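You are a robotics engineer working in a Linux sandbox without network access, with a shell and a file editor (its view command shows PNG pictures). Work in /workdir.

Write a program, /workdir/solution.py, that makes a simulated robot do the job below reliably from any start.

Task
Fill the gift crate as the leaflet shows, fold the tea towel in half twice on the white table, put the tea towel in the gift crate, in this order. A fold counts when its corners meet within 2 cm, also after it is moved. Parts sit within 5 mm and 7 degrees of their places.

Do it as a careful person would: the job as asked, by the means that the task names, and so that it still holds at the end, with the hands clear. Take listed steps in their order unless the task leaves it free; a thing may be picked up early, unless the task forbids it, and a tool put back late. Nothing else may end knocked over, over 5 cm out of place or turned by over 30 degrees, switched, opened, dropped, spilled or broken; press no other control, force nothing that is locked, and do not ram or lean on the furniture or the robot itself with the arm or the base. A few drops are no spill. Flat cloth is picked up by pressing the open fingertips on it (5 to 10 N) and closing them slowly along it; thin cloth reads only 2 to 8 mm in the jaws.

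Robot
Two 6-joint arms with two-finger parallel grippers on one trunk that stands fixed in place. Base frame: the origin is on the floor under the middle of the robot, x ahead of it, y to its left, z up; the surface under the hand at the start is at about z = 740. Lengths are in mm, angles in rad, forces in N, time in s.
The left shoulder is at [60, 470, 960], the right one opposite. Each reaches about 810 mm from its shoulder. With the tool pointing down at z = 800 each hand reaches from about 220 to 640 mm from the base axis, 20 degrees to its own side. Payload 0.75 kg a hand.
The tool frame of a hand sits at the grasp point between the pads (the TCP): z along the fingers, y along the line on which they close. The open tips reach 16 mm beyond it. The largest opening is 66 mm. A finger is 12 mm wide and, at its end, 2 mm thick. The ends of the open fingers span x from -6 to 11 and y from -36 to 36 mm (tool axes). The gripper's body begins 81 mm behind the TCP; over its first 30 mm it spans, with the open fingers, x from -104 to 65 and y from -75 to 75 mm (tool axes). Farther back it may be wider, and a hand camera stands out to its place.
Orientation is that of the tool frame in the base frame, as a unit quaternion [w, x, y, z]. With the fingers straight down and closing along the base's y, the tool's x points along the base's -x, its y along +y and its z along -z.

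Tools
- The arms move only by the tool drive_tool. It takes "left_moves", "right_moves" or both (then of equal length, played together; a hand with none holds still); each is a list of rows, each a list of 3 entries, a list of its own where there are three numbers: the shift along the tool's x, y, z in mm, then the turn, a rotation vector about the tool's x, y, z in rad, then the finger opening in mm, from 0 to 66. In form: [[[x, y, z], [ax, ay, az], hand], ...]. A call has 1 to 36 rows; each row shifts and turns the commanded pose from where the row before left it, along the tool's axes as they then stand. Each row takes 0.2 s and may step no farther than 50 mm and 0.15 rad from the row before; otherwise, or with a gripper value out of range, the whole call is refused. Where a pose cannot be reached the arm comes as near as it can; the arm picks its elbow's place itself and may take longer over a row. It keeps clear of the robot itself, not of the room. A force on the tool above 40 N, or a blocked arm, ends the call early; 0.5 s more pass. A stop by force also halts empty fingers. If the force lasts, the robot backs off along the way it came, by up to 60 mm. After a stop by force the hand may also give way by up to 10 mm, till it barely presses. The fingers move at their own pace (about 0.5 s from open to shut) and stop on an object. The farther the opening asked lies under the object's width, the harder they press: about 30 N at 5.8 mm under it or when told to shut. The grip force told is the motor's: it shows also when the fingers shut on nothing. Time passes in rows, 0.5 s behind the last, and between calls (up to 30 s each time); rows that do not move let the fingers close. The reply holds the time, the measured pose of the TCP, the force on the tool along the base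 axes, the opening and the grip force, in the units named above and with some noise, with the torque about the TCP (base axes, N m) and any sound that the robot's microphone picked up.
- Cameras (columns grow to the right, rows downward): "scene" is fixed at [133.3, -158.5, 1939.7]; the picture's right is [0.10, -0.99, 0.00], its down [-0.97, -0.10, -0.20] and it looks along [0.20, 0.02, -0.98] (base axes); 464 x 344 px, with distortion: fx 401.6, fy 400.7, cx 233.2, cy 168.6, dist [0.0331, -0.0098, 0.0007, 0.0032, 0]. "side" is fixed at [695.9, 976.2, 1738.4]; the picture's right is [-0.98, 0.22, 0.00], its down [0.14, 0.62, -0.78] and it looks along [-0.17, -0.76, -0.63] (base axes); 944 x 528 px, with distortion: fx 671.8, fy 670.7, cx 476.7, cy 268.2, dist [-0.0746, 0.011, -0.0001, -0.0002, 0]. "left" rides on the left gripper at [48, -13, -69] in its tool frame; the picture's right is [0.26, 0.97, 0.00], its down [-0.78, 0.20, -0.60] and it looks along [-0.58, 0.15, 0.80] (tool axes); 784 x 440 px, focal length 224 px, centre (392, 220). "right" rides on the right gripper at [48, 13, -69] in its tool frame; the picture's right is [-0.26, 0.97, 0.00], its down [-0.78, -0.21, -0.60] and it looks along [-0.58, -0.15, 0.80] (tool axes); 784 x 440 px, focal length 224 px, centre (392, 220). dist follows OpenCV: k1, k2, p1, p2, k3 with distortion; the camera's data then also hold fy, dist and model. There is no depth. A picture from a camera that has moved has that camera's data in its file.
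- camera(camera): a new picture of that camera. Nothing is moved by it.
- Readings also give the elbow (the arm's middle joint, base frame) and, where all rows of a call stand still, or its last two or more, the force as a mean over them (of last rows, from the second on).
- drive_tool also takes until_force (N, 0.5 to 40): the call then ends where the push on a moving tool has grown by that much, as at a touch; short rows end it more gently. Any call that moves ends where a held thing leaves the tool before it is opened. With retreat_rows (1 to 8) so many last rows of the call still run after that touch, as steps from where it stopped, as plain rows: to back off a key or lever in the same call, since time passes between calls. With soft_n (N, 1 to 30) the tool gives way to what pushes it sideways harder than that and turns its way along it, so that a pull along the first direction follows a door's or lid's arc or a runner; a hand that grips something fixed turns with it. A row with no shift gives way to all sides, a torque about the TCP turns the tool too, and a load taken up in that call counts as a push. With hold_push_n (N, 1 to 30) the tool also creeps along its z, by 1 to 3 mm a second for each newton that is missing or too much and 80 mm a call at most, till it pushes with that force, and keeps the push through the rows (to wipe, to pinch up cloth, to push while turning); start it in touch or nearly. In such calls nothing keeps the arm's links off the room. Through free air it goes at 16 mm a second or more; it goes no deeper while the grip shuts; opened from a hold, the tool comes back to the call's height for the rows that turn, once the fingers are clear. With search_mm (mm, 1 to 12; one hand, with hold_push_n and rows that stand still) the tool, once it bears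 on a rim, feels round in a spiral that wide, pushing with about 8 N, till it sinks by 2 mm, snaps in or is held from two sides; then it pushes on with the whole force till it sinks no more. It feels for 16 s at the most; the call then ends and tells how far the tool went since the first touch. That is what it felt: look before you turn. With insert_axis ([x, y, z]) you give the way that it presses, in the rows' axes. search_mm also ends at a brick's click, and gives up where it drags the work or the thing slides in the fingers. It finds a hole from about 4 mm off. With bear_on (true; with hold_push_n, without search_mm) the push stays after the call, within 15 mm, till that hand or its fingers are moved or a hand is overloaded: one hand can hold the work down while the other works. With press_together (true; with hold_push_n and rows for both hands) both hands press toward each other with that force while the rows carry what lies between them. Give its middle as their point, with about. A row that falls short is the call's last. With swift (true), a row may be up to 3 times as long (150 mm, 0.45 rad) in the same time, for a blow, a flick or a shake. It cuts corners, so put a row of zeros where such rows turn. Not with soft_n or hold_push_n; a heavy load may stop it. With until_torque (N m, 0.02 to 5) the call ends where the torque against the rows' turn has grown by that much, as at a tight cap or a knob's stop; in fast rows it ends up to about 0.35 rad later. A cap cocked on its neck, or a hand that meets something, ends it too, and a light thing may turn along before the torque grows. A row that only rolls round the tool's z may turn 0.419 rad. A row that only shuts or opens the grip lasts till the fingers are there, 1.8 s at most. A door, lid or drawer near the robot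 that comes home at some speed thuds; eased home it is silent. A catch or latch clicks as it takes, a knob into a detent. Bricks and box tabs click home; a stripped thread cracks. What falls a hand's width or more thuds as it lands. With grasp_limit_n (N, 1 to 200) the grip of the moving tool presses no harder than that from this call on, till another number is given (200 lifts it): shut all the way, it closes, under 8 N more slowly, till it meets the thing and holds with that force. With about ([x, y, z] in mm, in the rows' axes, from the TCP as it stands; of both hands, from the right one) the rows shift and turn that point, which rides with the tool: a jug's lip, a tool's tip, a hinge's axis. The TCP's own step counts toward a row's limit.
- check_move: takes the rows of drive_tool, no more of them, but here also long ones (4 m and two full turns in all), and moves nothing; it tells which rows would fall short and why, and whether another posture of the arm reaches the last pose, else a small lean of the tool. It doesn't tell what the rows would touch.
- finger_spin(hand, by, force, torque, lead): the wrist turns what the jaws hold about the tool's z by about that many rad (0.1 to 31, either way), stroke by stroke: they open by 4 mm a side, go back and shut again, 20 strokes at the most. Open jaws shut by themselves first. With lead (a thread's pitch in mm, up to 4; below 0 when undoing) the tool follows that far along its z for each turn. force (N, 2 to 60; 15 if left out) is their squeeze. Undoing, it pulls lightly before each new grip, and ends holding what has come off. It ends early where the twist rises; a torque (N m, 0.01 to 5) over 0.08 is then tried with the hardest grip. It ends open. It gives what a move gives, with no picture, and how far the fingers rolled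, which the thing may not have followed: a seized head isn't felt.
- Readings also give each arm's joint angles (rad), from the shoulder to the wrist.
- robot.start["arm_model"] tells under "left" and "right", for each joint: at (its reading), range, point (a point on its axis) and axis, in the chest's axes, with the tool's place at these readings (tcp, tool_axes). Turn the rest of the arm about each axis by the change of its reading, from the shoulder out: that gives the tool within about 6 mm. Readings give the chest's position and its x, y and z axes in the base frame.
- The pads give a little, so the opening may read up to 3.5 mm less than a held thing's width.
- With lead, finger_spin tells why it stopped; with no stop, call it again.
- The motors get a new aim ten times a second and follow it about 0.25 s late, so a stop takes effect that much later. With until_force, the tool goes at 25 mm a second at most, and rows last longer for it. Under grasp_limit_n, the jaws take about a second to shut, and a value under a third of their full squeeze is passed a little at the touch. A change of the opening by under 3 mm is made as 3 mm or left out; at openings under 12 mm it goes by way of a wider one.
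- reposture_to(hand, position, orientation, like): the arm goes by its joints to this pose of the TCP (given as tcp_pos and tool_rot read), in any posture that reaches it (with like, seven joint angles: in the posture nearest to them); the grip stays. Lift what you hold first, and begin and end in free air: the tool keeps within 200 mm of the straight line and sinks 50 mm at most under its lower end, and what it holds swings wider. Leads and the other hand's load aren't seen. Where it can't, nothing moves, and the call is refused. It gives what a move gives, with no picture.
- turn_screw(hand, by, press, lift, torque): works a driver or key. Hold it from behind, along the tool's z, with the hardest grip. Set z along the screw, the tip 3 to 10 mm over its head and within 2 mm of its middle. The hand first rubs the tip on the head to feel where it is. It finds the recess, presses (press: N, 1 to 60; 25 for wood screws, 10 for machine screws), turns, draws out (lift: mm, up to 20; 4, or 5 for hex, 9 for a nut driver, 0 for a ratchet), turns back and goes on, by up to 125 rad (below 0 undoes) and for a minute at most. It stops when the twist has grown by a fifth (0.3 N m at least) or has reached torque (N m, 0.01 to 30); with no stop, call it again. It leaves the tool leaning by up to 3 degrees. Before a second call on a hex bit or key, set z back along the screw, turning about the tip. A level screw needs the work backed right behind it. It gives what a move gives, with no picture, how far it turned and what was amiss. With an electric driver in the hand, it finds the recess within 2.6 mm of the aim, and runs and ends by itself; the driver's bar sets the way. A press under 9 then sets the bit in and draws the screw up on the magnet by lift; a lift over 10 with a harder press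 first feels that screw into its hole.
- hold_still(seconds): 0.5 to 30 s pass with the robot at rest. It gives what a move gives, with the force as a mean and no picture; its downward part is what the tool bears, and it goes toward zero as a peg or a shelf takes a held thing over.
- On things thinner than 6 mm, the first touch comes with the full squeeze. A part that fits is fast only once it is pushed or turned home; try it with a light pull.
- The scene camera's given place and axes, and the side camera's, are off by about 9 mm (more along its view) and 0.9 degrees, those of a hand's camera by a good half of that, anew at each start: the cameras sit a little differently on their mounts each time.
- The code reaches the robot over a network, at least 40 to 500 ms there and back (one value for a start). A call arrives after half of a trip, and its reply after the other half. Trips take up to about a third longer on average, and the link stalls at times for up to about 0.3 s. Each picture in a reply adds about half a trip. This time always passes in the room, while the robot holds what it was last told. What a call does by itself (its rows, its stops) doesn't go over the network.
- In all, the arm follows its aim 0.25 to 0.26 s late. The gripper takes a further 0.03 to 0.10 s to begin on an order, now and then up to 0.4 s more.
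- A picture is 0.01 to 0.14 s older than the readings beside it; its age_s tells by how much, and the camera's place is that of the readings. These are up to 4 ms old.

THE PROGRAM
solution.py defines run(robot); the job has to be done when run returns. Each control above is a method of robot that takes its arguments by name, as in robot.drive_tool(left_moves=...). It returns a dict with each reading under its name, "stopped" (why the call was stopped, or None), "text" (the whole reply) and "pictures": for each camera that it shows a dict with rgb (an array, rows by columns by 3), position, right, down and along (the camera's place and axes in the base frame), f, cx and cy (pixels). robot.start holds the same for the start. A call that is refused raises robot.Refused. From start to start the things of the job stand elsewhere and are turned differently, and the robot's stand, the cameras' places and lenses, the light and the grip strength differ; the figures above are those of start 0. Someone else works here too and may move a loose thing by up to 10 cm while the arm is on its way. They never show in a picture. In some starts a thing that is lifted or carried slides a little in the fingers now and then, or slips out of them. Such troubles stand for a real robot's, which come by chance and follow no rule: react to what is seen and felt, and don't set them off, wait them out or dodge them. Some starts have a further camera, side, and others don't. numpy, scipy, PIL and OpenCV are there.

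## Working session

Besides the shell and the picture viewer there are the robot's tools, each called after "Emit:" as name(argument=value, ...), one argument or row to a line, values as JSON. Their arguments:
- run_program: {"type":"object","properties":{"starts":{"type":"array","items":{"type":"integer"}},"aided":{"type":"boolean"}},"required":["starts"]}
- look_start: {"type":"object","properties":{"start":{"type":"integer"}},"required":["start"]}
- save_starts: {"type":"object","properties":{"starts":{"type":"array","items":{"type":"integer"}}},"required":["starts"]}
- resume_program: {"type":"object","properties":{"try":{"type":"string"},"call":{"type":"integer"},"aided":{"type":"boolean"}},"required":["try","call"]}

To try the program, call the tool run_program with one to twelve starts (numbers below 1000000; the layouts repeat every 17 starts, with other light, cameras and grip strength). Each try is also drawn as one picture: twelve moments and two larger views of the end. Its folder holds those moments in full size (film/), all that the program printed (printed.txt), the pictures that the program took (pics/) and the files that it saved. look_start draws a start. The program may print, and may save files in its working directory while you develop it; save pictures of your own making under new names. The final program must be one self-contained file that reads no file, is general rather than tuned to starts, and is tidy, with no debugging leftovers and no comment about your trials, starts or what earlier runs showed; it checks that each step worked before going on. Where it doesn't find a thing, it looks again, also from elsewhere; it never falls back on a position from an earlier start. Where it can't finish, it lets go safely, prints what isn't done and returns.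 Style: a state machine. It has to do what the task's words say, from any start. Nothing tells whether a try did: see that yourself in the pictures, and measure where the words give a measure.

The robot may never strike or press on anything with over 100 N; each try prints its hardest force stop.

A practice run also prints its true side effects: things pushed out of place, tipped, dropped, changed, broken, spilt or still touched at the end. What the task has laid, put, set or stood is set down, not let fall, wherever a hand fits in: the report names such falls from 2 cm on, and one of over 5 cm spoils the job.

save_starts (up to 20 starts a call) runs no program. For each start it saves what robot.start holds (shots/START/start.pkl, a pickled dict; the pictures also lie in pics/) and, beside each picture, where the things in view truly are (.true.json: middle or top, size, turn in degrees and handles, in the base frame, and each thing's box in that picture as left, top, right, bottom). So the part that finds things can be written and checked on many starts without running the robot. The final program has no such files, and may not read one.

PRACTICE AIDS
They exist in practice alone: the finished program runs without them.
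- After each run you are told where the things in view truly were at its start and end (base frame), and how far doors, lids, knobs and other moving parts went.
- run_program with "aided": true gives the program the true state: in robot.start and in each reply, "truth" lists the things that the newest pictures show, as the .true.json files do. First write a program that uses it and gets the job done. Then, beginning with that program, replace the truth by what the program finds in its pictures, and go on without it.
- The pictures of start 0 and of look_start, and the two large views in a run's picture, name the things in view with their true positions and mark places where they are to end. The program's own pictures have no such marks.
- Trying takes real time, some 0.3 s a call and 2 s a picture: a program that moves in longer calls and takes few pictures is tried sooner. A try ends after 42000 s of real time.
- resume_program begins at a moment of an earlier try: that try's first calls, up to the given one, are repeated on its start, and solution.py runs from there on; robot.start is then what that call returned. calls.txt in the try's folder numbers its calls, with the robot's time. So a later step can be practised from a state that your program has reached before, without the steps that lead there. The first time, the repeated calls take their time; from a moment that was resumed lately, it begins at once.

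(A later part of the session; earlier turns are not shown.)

```bash
cd /workdir; cat src/j_job.py; cat exp/dev.py
```

```text
# --------------------------------------------------------------------------
# The state machine
# --------------------------------------------------------------------------

class Job:
    def __init__(self, robot):
        self.bench = Bench(robot)
        self.packer, self.folder = Packer(self.bench), Folder(self.bench)
        self.state = State.SURVEY
        self.mishaps = collections.Counter()
        self.failures = (Trouble, robot.Refused, ValueError, IndexError)  # the last two where a picture shows too little
        self.crate_place = None  # where the crate belongs while it stands aside

    def steps(self):
        """For each state, its step and the state that follows a mishap in it."""
        packer, folder = self.packer, self.folder
        return {
            State.SURVEY: (packer.survey, State.SURVEY),
            State.NEXT_PART: (packer.next_part, State.RESCUE_PART),
            State.FIND_PART: (packer.find_part, State.RESCUE_PART),
            State.PICK: (packer.pick, State.RESCUE_PART),
            State.CARRY: (packer.carry, State.RESCUE_PART),
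            State.HAND_OVER: (packer.hand_over, State.RESCUE_PART),
            State.SET_ASIDE: (packer.set_aside, State.RESCUE_PART),
            State.PLACE: (packer.place, State.RESCUE_PART),
            State.CHECK_PART: (packer.check_part, State.RESCUE_PART),
            State.INSPECT_PART: (packer.inspect_part, State.RESCUE_PART),
            State.TURN_SPOON: (packer.turn_spoon, State.RESCUE_PART),
            State.RESCUE_PART: (packer.rescue_part, State.RESCUE_PART),
            State.FILLED: (self.filled, State.FILLED),
            State.MAKE_ROOM: (self.make_room, State.MAKE_ROOM),
            State.LIFT_TOWEL: (folder.lift_towel, State.RESCUE_TOWEL),
            State.TAKE_DIAGONAL: (folder.take_diagonal, State.RESCUE_TOWEL),
            State.TAKE_EDGE: (folder.take_edge, State.RESCUE_TOWEL),
            State.SPREAD: (folder.spread, State.RESCUE_TOWEL),
            State.TAKE_END: (folder.take_end, State.RESCUE_TOWEL),
            State.FIRST_FOLD: (folder.first_fold, State.RESCUE_TOWEL),
            State.CHECK_FIRST: (folder.check_first, State.RESCUE_TOWEL),
            State.TURN_TOWEL: (folder.turn_towel, State.RESCUE_TOWEL),
            State.PEEL_CORNERS: (folder.peel_corners, State.RESCUE_TOWEL),
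            State.CLAMP_CORNERS: (folder.clamp_corners, State.RESCUE_TOWEL),
            State.SECOND_FOLD: (folder.second_fold, State.RESCUE_TOWEL),
            State.CHECK_SECOND: (folder.check_second, State.RESCUE_TOWEL),
            State.TAKE_FOLDED: (folder.take_folded, State.RESCUE_TOWEL),
            State.STOW: (folder.stow, State.RESCUE_TOWEL),
            State.CHECK_STOWED: (folder.check_stowed, State.RESCUE_TOWEL),
            State.RESCUE_TOWEL: (folder.rescue_towel, State.RESCUE_TOWEL),
            State.RETURN_CRATE: (self.return_crate, State.RETURN_CRATE),
        }

    def filled(self):
        """All parts have been seen in their places: go on with what is left."""
        if not self.folder.stowed:
            return State.MAKE_ROOM
        if self.crate_place is not None:
            return State.RETURN_CRATE
        self.bench.park()
        dbg('END', [seat_err(p) for p in self.bench.parts], stack())  # DEV
        return State.DONE

    def make_room(self):
        """Slide the crate aside if the towel needs its place."""
        bench = self.bench
        bench.follow_crate()
        shift, place = self.folder.choose_site(), bench.crate[:3, 3]
        if not shift:
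            return State.LIFT_TOWEL
        if self.crate_place is None:
            self.crate_place = place
        self.packer.slide_crate(place - shift * EY)
        return State.TURN_SPOON

    def return_crate(self):
        self.bench.follow_crate()
        away = self.bench.crate[:3, 3] - self.crate_place
        astray = norm(away) > 40
        if astray:
            self.packer.slide_crate(self.crate_place + 18 * unit(away))
        self.crate_place = None
        return State.TURN_SPOON if astray else State.NEXT_PART

    def give_up(self, reason):
        """Set down what the hands hold, and tell what is left to do."""
        bench = self.bench
        remedies = [functools.partial(self.packer.put_away, part) for part in bench.parts if part.arm is not None]
        remedies += [self.folder.rescue_towel] * bool(self.folder.yaws) + [self.return_crate] * (self.crate_place is not None)
        for remedy in remedies + [bench.park]:
            with contextlib.suppress(*self.failures):
                remedy()
        undone = [f"the {part.name} is not in its place" for part in bench.parts if not part.packed]
        undone += ["the towel is not folded and in the crate"] * (not self.folder.stowed)
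        undone += ["the crate is not back in its place"] * (self.crate_place is not None)
        print(f"Stopped, because {reason}. Not done: {'; '.join(undone) or 'the last check'}.")

    def run(self):
        while self.state is not State.DONE:
            step, fallback = self.steps()[self.state]
            checkpoint(self)  # DEV
            try:
                self.state = step()
            except self.failures as trouble:
                troubled(self, trouble, fallback)  # DEV
                self.mishaps[fallback, self.packer.part] += 1
                if self.mishaps[fallback, self.packer.part] > 7:
                    self.give_up(f"in step {self.state.name} {trouble}")
                    return
                self.state = fallback
        print("The crate is filled, and the folded towel lies in it.")
        if self.folder.uneven:
            print("Not done: the towel's corners were not seen to meet.")


def run(robot):
    Job(robot).run()

NAMES = {'red jar': 'rhubarb sauce jar', 'purple jar': 'chia jam jar', 'yellow jar': 'maple syrup jar', 'green jar': 'chutney jar', 'divider': 'crate divider', 'spoon': 'jam spoon', 'dipper': 'syrup dipper'}
def g6(g): return np.r_[g[:3], g[3:] / DEG].round(1)
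def gs(g): return '%s/%d/w%d' % (apply(g.tool, TIP).round(), round(math.acos(-g.tool[2, 2]) / DEG), g.width)
def err(part, T):
    t = LOG.truth.get(NAMES.get(part.name))
    if not t: return '--'
    return np.r_[apply(T, part.model.high * UP / 2) - t['centre'], wrap(heading(T[:3, 0]) / DEG - t['yaw'], 180) * (part.turns is TWOFOLD), math.acos(min(1, T[2, 2])) / DEG, t['tilt']].round(1)
def seat_err(part):
    t, c = LOG.truth.get(NAMES.get(part.name)), LOG.truth.get('gift crate')
    if not t: return '--'
    C = level(at_height(c['centre'], 740), c['yaw'] * DEG)
    return np.r_[apply(inv(C @ part.home), t['centre']) - part.model.high * UP / 2, wrap(t['yaw'] - c['yaw'], 180), t['tilt']].round(1)
def rel_err(b, part, T):
    t, c = LOG.truth.get(NAMES.get(part.name)), LOG.truth.get('gift crate')
    if not t: return '--'
    return (apply(inv(b.crate) @ T, part.model.high * UP / 2) - apply(inv(level(at_height(c['centre'], 740), c['yaw'] * DEG)), t['centre'])).round(1)
def own(): return np.array(LOG.truth['tea towel']['own_corners'])
def gaps(): C = own(); return [int(norm(C[i] - C[j])) for i, j in ((0, 3), (1, 2), (0, 1), (2, 3), (0, 2), (1, 3))]
def checkpoint(job):
    "save what is needed to resume"
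    b = job.bench
    dbg('==', job.state.name)
    d = dict(state=job.state.name, err=[o.error for o in (b.scene, b.left, b.right)], seat=[a.seat for a in b.arms],
             arm=[(a.command, a.opening, a.aim, a.trim, a.play) for a in b.arms], crate=b.crate if CRATE in b.marks else None,
             fix=[b.fixtures[m] for m in (HOLDER, LEAFLET, BLOCK) if m in b.fixtures], crate_place=job.crate_place, heap=b.heap[0][0].parts[0] if b.heap else None, edges=b.edges,
             parts=[dict(p.__dict__, model=None, grips=None, turns=None, arm=p.arm and p.arm.side, grip=p.grip and p.grips.index(p.grip)) for p in b.parts],
             part=job.packer.part and job.packer.part.name,
             folder={k: [tuple(c) for c in v] if k == 'corners' and v else v for k, v in job.folder.__dict__.items() if k not in ('bench', 'left', 'right', 'yaws', 'pinches') and not callable(v)}, pinches={a.side: tuple(y) for a, y in job.folder.pinches.items()}, yaws={a.side: y for a, y in job.folder.yaws.items()})
    with contextlib.suppress(Exception): _pk.dumps(d); _cps[LOG.n] = d; _pk.dump(_cps, open('cp.pkl', 'wb'))
_cps = {}
def restore(robot, run, n):
    d = _pk.load(open('/workdir/runs/%s/cp.pkl' % run, 'rb'))[n]
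    now = robot.start
    first = _pk.load(open('/workdir/shots/0/start.pkl', 'rb'))
    robot.start = first; job = Job(robot); b = job.bench; robot.start = dict(now, pictures=now.get('pictures') or {})
    b.survey = Survey()
    for o, e, s in zip((b.scene, b.left, b.right), d['err'], (SCENE_SPREAD, ARM_SPREAD, ARM_SPREAD)):
        o.error = e; b.survey.register(o, s); b.survey.add([o], lambda x, e=e, s=s: (x - e) / s * 30)
    for a, s, c in zip(b.arms, d['seat'], d['arm']):
        a.read(now if 'left_tcp_pos' in now else robot.hold_still(seconds=0.5)); a.seat = s; a.command, a.opening, a.aim, a.trim, a.play = c
    b.marks[CRATE] = m = b.survey.landmark(d['crate']); b.survey.add([m], lambda e: e / vec(.5, .5, .003))
    b.fixtures = dict(zip((HOLDER, LEAFLET, BLOCK), d["fix"])); b.heap = [] if d["heap"] is None else [(Solid(d["heap"]), pose())]; b.edges = d['edges']
    for p, q in zip(b.parts, d['parts']):
        p.__dict__.update({k: v for k, v in q.items() if k in ('pose', 'last', 'in_hand', 'packed', 'home', 'checked')})
        p.arm = q['arm'] and getattr(b, q['arm']); p.grip = None if q['grip'] is None else p.grips[min(q['grip'], len(p.grips) - 1)]
        if p.name == d['part']: job.packer.part = p
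    job.folder.__dict__.update(d['folder']); job.folder.yaws = {getattr(b, k): v for k, v in d['yaws'].items()}
    job.folder.corners = [Corner(*c) for c in d['folder'].get('corners') or []]
    job.folder.pinches = {getattr(b, k): Pinch(*v) for k, v in d.get('pinches', {}).items()}
    for (k, (T, w)), p in zip(sorted(d.get('grips', {}).items()), FLAT_PINCHES):
        job.folder.pinches[getattr(b, k)] = p._replace(point=vec(1, 1, 0) * (6 + w / 2) - p.away * w / 2, opening=w)
    job.state = State[d['state']]; job.crate_place = d.get('crate_place')
    return job
def guarded(f):
    try: f()
    except Exception as e:
        import traceback; dbg(traceback.format_exc()); print(repr(e)[:200])
def auto_restore(robot):
    import glob
    now = robot.start
    for fn in sorted(glob.glob('/workdir/runs/0[2-9]*/cp.pkl')):
        try: cps = _pk.load(open(fn, 'rb'))
        except Exception: continue
        f = open(fn.replace('cp.pkl', 'log.pkl'), 'rb'); last = hit = None
        while True:
            try: n, name, kw, r, t = _pk.load(f)
            except Exception: break
            last = r if 'left_tcp_pos' in r else last
            if n in cps and abs(last['time_s'] - now.get('time_s', last['time_s'])) < 4:
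                if 'left_tcp_pos' not in now: now = robot.start = robot.hold_still(seconds=0.5)
                if all(norm(np.subtract(last[k], now[k])) < 1.2 for k in ('left_tcp_pos', 'right_tcp_pos')):
                    hit = n
        if hit is not None: dbg('restored', fn, hit); job = restore(robot, fn.split('/')[-2], hit); job.bench.look(); return job
FILM = 0
def film(f, paths):
    "play a pinch in pieces, with pictures"
    if FILM and len(paths[0].rows) > 9:
        for k in (-5, -2):
            heads = []
            for p in paths: h = copy.copy(p); h.rows, p.rows = p.rows[:k], p.rows[k:]; heads.append(h)
            f.play(*heads); [f.bench.look(p.arm) for p in paths]; dbg('   film', *[(p.arm.width, tips(p.arm).round(1), round(p.arm.force[2])) for p in paths], *own())
def side_view():
    with contextlib.suppress(Exception): LOG.camera(camera='side')
def more(*a): pass
CYCLES = [0, 0]
def lenient(f, bad=None):
    if bad: dbg('REJECT')
    return bad is not None or f.refolds >= 1
def again(f):
    if CYCLES[0] < 2: raise Trouble('again')
def layers(T):
    C = own()
    if len(C) < 4 or not ORDER[0]: return []
    return [tuple(int(x) for x in c.round()) for c in apply(inv(T), C[list(ORDER[0])] + (3, -2, 0))]
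def troubled(job, trouble, fallback):
    import traceback
    dbg('TROUBLE', job.state.name, trouble if isinstance(trouble, Trouble) else traceback.format_exc(), [(x.name, x.lineno) for x in traceback.extract_tb(trouble.__traceback__)][1:4])
    if str(trouble) != 'again': [job.bench.look(a) for a in (*job.bench.arms, None)]
    if fallback is State.RESCUE_TOWEL and CYCLES[0] >= 2 + CYCLES[1] or job.state is State.RESCUE_TOWEL and job.mishaps[fallback, job.packer.part] > 3: job.mishaps[fallback, job.packer.part] += 9
_lift_towel = Folder.lift_towel
def lift_towel(self):
    CYCLES[0] += 1; dbg('CYCLE', CYCLES[0]); ORDER[0] = None; tune(CYCLES[0])
    return _lift_towel(self)
Folder.lift_towel = lift_towel
def tune(n): pass
def second_pat(f, frame):
    left, c = f.left, f.corners[0]
    point = c.tip + 22 * c.inward + 3 * UP
    with contextlib.suppress(Trouble):
        f.bench.move(f.bench.aside(f.right))
        f.bench.go(left, shifted(f.aim({left: Pinch(point, range(6), 0)})[left], 55 * UP), 0)
        f.pat({left: [point]})
ORDER = [None]
def stack():
    "F1: top minus bottom corner at (left, right); later: L2, L3, L4 minus L1, and the largest gap"
    C = own()
    if len(C) < 4: return ''
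    D = np.linalg.norm(C[:, None] - C[None], axis=-1)
    if ORDER[0] is None: return gaps()
    l1, l2, l3, l4 = ORDER[0]; r = lambda v: tuple(int(round(x)) for x in v)
    if D[l1, l4] > 100: return 'left %s right %s' % (r(C[l2] - C[l1]), r(C[l3] - C[l4]))
    return 'L2 %s L3 %s L4 %s max %d' % (r(C[l2] - C[l1]), r(C[l3] - C[l1]), r(C[l4] - C[l1]), D.max())
def note(self, frame, *words, cams=None):
    b = self.bench
    [b.look(a) for a in cams or b.arms]
    C = apply(inv(frame), own() + (3, -2, 0))
    dbg(*words, [a.width for a in b.arms], *[tuple(int(x) for x in c.round()) for c in (C[list(ORDER[0])] if ORDER[0] and len(C) == 4 else C)], stack())
_first_fold = Folder.first_fold
def first_fold(self):
    C = own()
    if len(C) == 4:
        o = np.argsort(C[:, 2]); low, high = sorted(o[:2], key=lambda i: -C[i, 1]), sorted(o[2:], key=lambda i: -C[i, 1])
        ORDER[0] = low[0], high[0], high[1], low[1]; dbg('F1 order', *ORDER[0])
    return _first_fold(self)
Folder.first_fold = first_fold
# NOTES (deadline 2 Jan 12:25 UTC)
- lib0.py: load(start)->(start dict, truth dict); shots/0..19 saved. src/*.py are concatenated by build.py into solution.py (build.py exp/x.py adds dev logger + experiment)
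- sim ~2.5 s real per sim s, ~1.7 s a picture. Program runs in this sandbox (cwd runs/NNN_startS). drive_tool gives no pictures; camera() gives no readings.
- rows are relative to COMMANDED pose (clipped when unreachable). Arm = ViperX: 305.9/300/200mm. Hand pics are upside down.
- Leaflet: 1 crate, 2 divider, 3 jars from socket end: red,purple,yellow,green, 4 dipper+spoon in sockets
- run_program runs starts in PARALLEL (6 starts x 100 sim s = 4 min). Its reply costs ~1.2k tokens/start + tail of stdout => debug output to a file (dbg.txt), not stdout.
< truncated lines 259-273 >
...et truth. Spoon bowl 4 thick.
```

```bash
cd /workdir; sed -n 1,300p src/h_fill.py
```

```text
# --------------------------------------------------------------------------
# Filling the crate. Each step returns the state that follows it.
# --------------------------------------------------------------------------

State = enum.Enum("State", """
    SURVEY NEXT_PART FIND_PART PICK CARRY HAND_OVER SET_ASIDE PLACE CHECK_PART INSPECT_PART TURN_SPOON RESCUE_PART FILLED
    MAKE_ROOM LIFT_TOWEL TAKE_DIAGONAL TAKE_EDGE SPREAD TAKE_END FIRST_FOLD CHECK_FIRST TURN_TOWEL PEEL_CORNERS
    CLAMP_CORNERS SECOND_FOLD CHECK_SECOND TAKE_FOLDED STOW CHECK_STOWED RESCUE_TOWEL RETURN_CRATE DONE""")
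HOPS = [(0, 0), (1, 0), (1, 180), (1, 65), (1, -115), (1, -65), (1, 115), (1.8, 0), (1.8, 180)]  # steps, degrees


class Packer:
    def __init__(self, bench):
        self.bench = bench
        self.left, self.right = bench.arms
        self.part = None

    def survey(self):
        """Find all the things, and calibrate the arms and the scene camera on them."""
        bench = self.bench
        for arm in bench.arms:
            bench.align(arm)
        bench.park()
        above = bench.look()
        finders = {DIVIDER_IN_BLOCK: find_divider, FULL_HOLDER: find_holder}
        finders.update({jar: functools.partial(find_jar, jar) for jar in JARS.values()})
        for model, find in finders.items():
            fit = find(above, *WORK_AREA)
            bench.mark(model, *((above, fit) if fit else bench.search(find)))
        leaflet = find_leaflet(above, *WORK_AREA)
        if leaflet is not None:
            bench.mark(LEAFLET, above, leaflet)
        self.note_places(above)
        bench.locate_crate()
        bench.move(bench.aside(self.right))
        view, fit = bench.acquire(self.left, DIVIDER_IN_BLOCK, find_divider, 300)
        bench.sighted(view, bench.marks[DIVIDER_IN_BLOCK], fit)
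        bench.recognise(view, FULL_HOLDER, 7, 0.03)
        bench.observe(bench.peek(self.left, fit.pose[:3, 3], 260, 0.9, 0.5), DIVIDER_IN_BLOCK)
        for yaw, lean in ((-1.6, 0.3), (-0.9, 0.0)):
            bench.go(self.left, pose((400, 80, 930), downward(yaw, lean)))
            bench.observe(bench.look(self.left), CRATE)
        if leaflet is None:  # the shelf may hide it from above
            with contextlib.suppress(Trouble):
                bench.mark(LEAFLET, *bench.search(find_leaflet))
        self.note_places(above)
        return State.NEXT_PART

    def note_places(self, above):
        bench = self.bench
        above.T = above.placed(bench.scene.error)
        bench.edges = table_edges(above)
        block, holder = bench.marks[DIVIDER_IN_BLOCK].pose, bench.marks[FULL_HOLDER].pose
        bench.fixtures.update({HOLDER: holder, BLOCK: block})
        if LEAFLET in bench.marks:
            bench.fixtures[LEAFLET] = bench.marks[LEAFLET].pose
        for part in bench.parts:
            if part.model is DIVIDER:
                part.pose = block @ IN_BLOCK
            else:
                part.pose = holder @ IN_HOLDER[part.name] if part.name in IN_HOLDER else bench.marks[part.model].pose
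        heap = bench.towel_points(above, cell=7, z=TABLE + 20) - 20 * UP
        bench.heap = [(Solid(np.vstack([heap, (heap + heap.mean(0)) / 2 + 55 * UP])), pose())] if len(heap) else []
        dbg('places', *[err(p, p.pose)[:2] for p in bench.parts], vec(*bench.edges), bench.fixtures.get(LEAFLET, pose())[:2, 3], heap.mean(0))  # DEV

    def next_part(self):
        part = self.part = next((part for part in self.bench.parts if not part.checked), None)
        if part is None:
            return State.FILLED
        return State.INSPECT_PART if part.packed else State.FIND_PART if part.pose is None else State.PICK

    def find_part(self):
        """Look for a part that is not where it was: in its stand, which may have been moved, or anywhere else."""
        bench, part, tried, found = self.bench, self.part, [], []
        bench.forget(part)
        for view, lead in ((view, lead) for view, area in bench.views(part.last) for lead in self.leads(part, view, *area)):
            if not any(lead.model is other.model and lead.model.alike(lead.pose, other.pose) for other in tried):
                tried.append(lead)
                found.append(self.confirm(part, view, lead))
                if found[-1][0] < 0.42:
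                    break
        doubt, fit = cheapest(found)
        if doubt > 0.6:
            raise Trouble("it is nowhere to be seen")
        if fit.model is DIVIDER_IN_BLOCK:
            bench.fixtures[BLOCK] = standing(fit.pose)
            part.pose = bench.fixtures[BLOCK] @ IN_BLOCK
        elif HOLDER in fit.model.members:
            bench.fixtures[HOLDER] = standing(fit.pose)
            for utensil in bench.parts[bench.parts.index(part):]:
                if utensil is part or utensil.pose is not None and utensil.pose[2, 2] > 0.9:
                    utensil.pose = bench.fixtures[HOLDER] @ IN_HOLDER[utensil.name]
        else:
            part.pose = bench.resting(part.model, fit.pose)
        part.finds.append(part.pose)
        dbg('found', part.name, doubt, err(part, part.pose))  # DEV
        return State.PICK

    def leads(self, part, view, low, high):
        """The fits within reach of what looks like the part in a view: upright, in a stand or not, and lying."""
        bench, jar = self.bench, part.model in JARS.values()
        view = bench.masked(view, models=[LEAFLET, *JARS.values()] + [CRATE] * (not jar))
        if jar:
            finders = [functools.partial(find_jar, part.model)]
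        elif part.model is DIVIDER:
            finders = [find_divider, functools.partial(find_divider, model=DIVIDER)]
        else:
            finders = [functools.partial(find_holder, model=FULL_HOLDER if part.model is SPOON else DIPPER_IN_HOLDER)]
        for find in finders + [functools.partial(find_lying, part.model)]:
            fit = find(view, low, high)
            dbg('  lead', view.arm and view.arm.side, fit.merit, fit.pose[:3, 3].round(), fit.pose[:3, 2]) if fit else 0  # DEV
            if fit is not None and min(norm((fit.pose[:3, 3] - arm.shoulder)[:2]) for arm in bench.arms) < 760:
                yield fit

    def confirm(self, part, view, lead):
        """Follow up a lead with two close looks. Gives the doubt that is left, from 0 to 1, and the fit."""
        bench, model = self.bench, lead.model
        middle = apply(lead.pose, model.middle)
        arm, rise = bench.nearest(middle), (view.eye - middle) / (view.eye - middle)[2]
        bench.move(bench.aside(bench.other(arm)))
        views = [bench.masked(bench.peek(arm, middle, 230, yaw)) for yaw in (-0.5, 0.5)]
        options = []
        for height in (0, 18, 36) if model is part.model else (0,):  # it may lie on something
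            fit = Belief(shifted(lead.pose, height * rise), (7, 7, 4), (0.05, 0.05, 0.08), pose(middle + height * rise))
            for close in views + views[:1]:
                fit = model.refit(close, fit, bench.crate)
            T = fit.pose @ (pose() if model is part.model else IN_HOLDER.get(part.name, IN_BLOCK))
            merits = [part.model.refit(close, Belief(T, 1.5, 0.015), bench.crate).merit for close in views]
            failures = sum(part.model.alike(T, earlier) for earlier in part.finds)
            options.append((1 - np.mean(merits) + 0.08 * failures + height / 400, fit))
            dbg('  confirm', height, vec(*merits), failures, apply(T, part.model.middle), T[:3, 2], err(part, T))  # DEV
        return cheapest(options)

    def get_clear(self, part):
        """Let go of all but a part that is still properly held, and rise."""
        bench = self.bench
        if part.arm is not None and not part.grip.fits(part.arm.width) and 1.2 < part.arm.width < part.grip.width:
            self.put_away(part)
        if part.arm is not None and not part.grip.fits(part.arm.width):
            part.last, part.arm = part.arm.pose @ part.in_hand, None
        elif part.arm is None and (part.packed or part.pose is not None):
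            part.last, part.pose = bench.place_of(part) if part.packed else part.pose, None
        part.packed = part.checked = False
        for arm in sorted(bench.arms, key=lambda arm: arm is part.arm):
            if arm is not part.arm:
                bench.squeeze(arm, max(arm.opening, arm.width + 10))
            bench.withdraw(arm, 45 * (UP if arm is part.arm else -arm.goal[:3, 2]))

    def rescue_part(self):
        """After a mishap: see where the crate stands, and go on with the part if it is still held."""
        bench, part = self.bench, self.part
        missed = part.arm is None and part.pose is not None and not part.packed
        self.get_clear(part)
        bench.follow_crate()
        if part.arm is None:
            at_home = norm(gap(part.last, bench.crate @ part.home)[:2]) < 10 and part.last[2, 2] > 0.9
            return State.INSPECT_PART if at_home and not missed else State.FIND_PART
        bench.check_load(part)
        return State.CARRY

    def ways(self, arm, part, T, placing=False):
        return accesses(arm, part, T, self.bench.obstacles(part), self.bench.heap, placing)

    def placings(self, part):
        return self.ways(self.right, part, self.bench.crate @ part.home, True)

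    def best_pick(self, part, T, placings):
        """(cost, arm, grip, turned pose) for the best way to get a part from T into the crate without setting it down."""
        direct = cheapest((pick[0] + placing[0], self.right, *pick[1:]) for pick in self.ways(self.right, part, T)
                          for placing in placings if pick[1] is placing[1])
        if direct[1] is not None or part.model in JARS.values():
            return direct
        cost, pick = handover(part, self.left, self.ways(self.left, part, T), self.right, placings)[:2]
        return direct if pick is None else (cost, self.left, *pick[1:])

    def sight(self, arm, part, belief, models):
        """What is known of the part's pose after a look with the hand's camera, to which some models are fitted in turn."""
        view, fit = self.bench.look(arm, alone=True), belief
        for model in models:
            fit = model.refit(view, fit)
        dbg('  sight', part.name, fit.count, fit.merit, g6(fit.x), 'err', err(part, fit.pose))  # DEV
        if fit.merit < (0.4 if isinstance(belief, Belief) and part.arm is None else 0.2):
            raise Trouble("it is not where it was")
        return fit

    def close_in(self, arm, part, grip, T, shift, turn):
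        """Guide the hand onto a part that is expected at T, and shut it. Gives the part's pose in the hand."""
        bench, holder = self.bench, self.bench.fixtures[HOLDER]
        belief, models = Belief(T, shift, turn, pose(apply(T, part.model.middle))), [part.model]
        if part.name in IN_HOLDER and part.model.alike(T, holder @ IN_HOLDER[part.name]):
            models.insert(0, joined((HOLDER, inv(T) @ holder), (part.model, pose())))  # this shows better how far away it is
        grip.cost += 1  # unless it works, another grip comes first next time
        oblique = side_look(arm, T @ grip.tool, bench.surroundings(arm)) if grip.width < 30 else None
        if oblique is not None:
            bench.go(arm, oblique, OPEN)
            with contextlib.suppress(Trouble):
                belief = self.sight(arm, part, belief, models)
        bench.go(arm, backed(belief.pose @ grip.tool, 65), OPEN)
        belief = self.sight(arm, part, belief, models)
        bench.move(Path(arm).open(grip.wide).line(backed(belief.pose @ grip.tool, 28), 25))
        bench.settle(arm, tries=1)
        T = self.sight(arm, part, belief, models).pose
        bench.move(Path(arm).line(backed(T @ grip.tool, 24)).line(T @ grip.tool, 12))
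        if grip.scrapes:
            bench.move(Path(arm).correct(height=False).by(np.clip(gap(arm.goal, arm.pose)[2], -2, 3) * UP + 0.5 * UP))
        else:
            bench.settle(arm, within=2.0, tries=1)
        bench.squeeze(arm, 0)
        dbg('  closed', arm.width, g6(gap(T @ grip.tool, arm.pose)))  # DEV
        if not grip.fits(arm.width) or arm.width < 0.6 * grip.width:
            raise Trouble("the fingers missed it")
        grip.cost -= 1
        held = inv(arm.pose) @ T
        return shifted(held, -EY * apply(held @ grip.tool, TIP)[1])

    def take(self, part, arm, grip, T):
        bench = self.bench
        dbg('pick', part.name, arm.side, gs(grip))  # DEV
        bench.make_way(bench.other(arm), T, 450)
        part.in_hand = self.close_in(arm, part, grip, T, vec(7, 7, 2), vec(0.015, 0.015, 0.02))
        part.arm, part.grip, part.pose = arm, grip, None
        bench.forget(part)
        bench.move(Path(arm).by(8 * UP).line(reachable(arm, arm.goal, 48 * UP), 14))
        bench.check_load(part)

    def pick(self):
        part = self.part
        choice = self.best_pick(part, part.pose, self.placings(part))
        if choice[1] is None:
            choice = cheapest((cost, arm, grip, T) for arm in self.bench.arms
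                              for cost, grip, T in self.ways(arm, part, part.pose))
        if choice[1] is None:
            raise Trouble("no hand can take it")
        self.take(part, *choice[1:])
        return State.CARRY

    def carry(self):
        """Choose how the part gets from the hand that holds it to its place."""
        part, placings = self.part, self.placings(self.part)
        if part.arm is self.right and any(placing[1] is part.grip for placing in placings):
            return State.PLACE
        if part.arm is self.left and part.model not in JARS.values():
            return State.HAND_OVER
        return State.SET_ASIDE

    def hand_over(self):
        bench, part, giver, taker = self.bench, self.part, self.left, self.right
        plan = handover(part, giver, [(0, part.grip)], taker, self.placings(part))
        if plan[1] is None:
            return State.SET_ASIDE
        _, _, (_, grip, _), T, turn = plan
        dbg('hand over', gs(grip), plan[0], T[:3, 3], heading(T[:3, 0]), heading(turn[:3, 0]))  # DEV
        bench.make_way(taker, T, 250)
        bench.go(giver, T @ inv(part.in_hand))
        bench.check_load(part)
        held = self.close_in(taker, part, grip, giver.pose @ part.in_hand @ turn, 4.0, 0.025)
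        bench.squeeze(giver, part.grip.wide)
        part.arm, part.grip, part.in_hand = taker, grip, held
        bench.move(Path(giver).line(backed(giver.goal, 50), 25))
        return State.PLACE

    def free_places(self, part, wish):
        """Poses in which the held part can be set on the table: standing ones first, and those nearest to a wish."""
        bench = self.bench
        room = bench.free_space(bench.things(part) + bench.heap)
        spots, space = FLOOR[::8, ::8].reshape(-1, 3), room[::8, ::8].ravel()
        cost = np.linalg.norm(spots - wish, axis=1) + 300 * ramp(space, 75, 30) + 1e4 * (space < 26)
        attitudes = [ROUND[:1]] * (part.model in JARS.values()) + [[turn @ part.model.lying for turn in ROUND[::3]]]
        for attitude in attitudes:
            for spot, turn in itertools.product(spots[np.argsort(cost)[:70]], attitude):
                if at_floor(room, spot + apply(turn, part.model.points)).min() > 5:
                    T = access(part.arm, part, pose(spot) @ turn, part.grip, part.grip.wide, bench.obstacles())[1]
                    if T is not None:
                        yield T

    def put_down(self, part, T):
        bench, arm = self.bench, part.arm
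        seat = T @ inv(part.in_hand)
        bench.go(arm, shifted(seat, 40 * UP))
        bench.move(Path(arm).line(shifted(seat, 8 * UP), 15))
        bench.settle(arm, tries=1)
        bench.move(Path(arm).line(shifted(seat, -2.5 * UP), 3))
        self.let_go(part, T, part.grip.wide)

    def let_go(self, part, T, opening):
        bench, arm = self.bench, part.arm
        bench.squeeze(arm, opening)
        part.arm, part.pose = None, T
        away = [reachable(arm, backed(arm.goal, distance), rise * UP) for rise, distance in ((0, 25), (12, 50), (20, 70))]
        path = Path(arm).line(away[0], 12)
        for T, opening in zip(away[1:], (opening, OPEN)):
            if arm.strain(T) < math.inf:
                path.open(opening).line(T)
        bench.move(path)

    def set_aside(self):
        """Put the part where it can be taken with a better grip, or by the other hand."""
        bench, part, placings = self.bench, self.part, self.placings(self.part)
```

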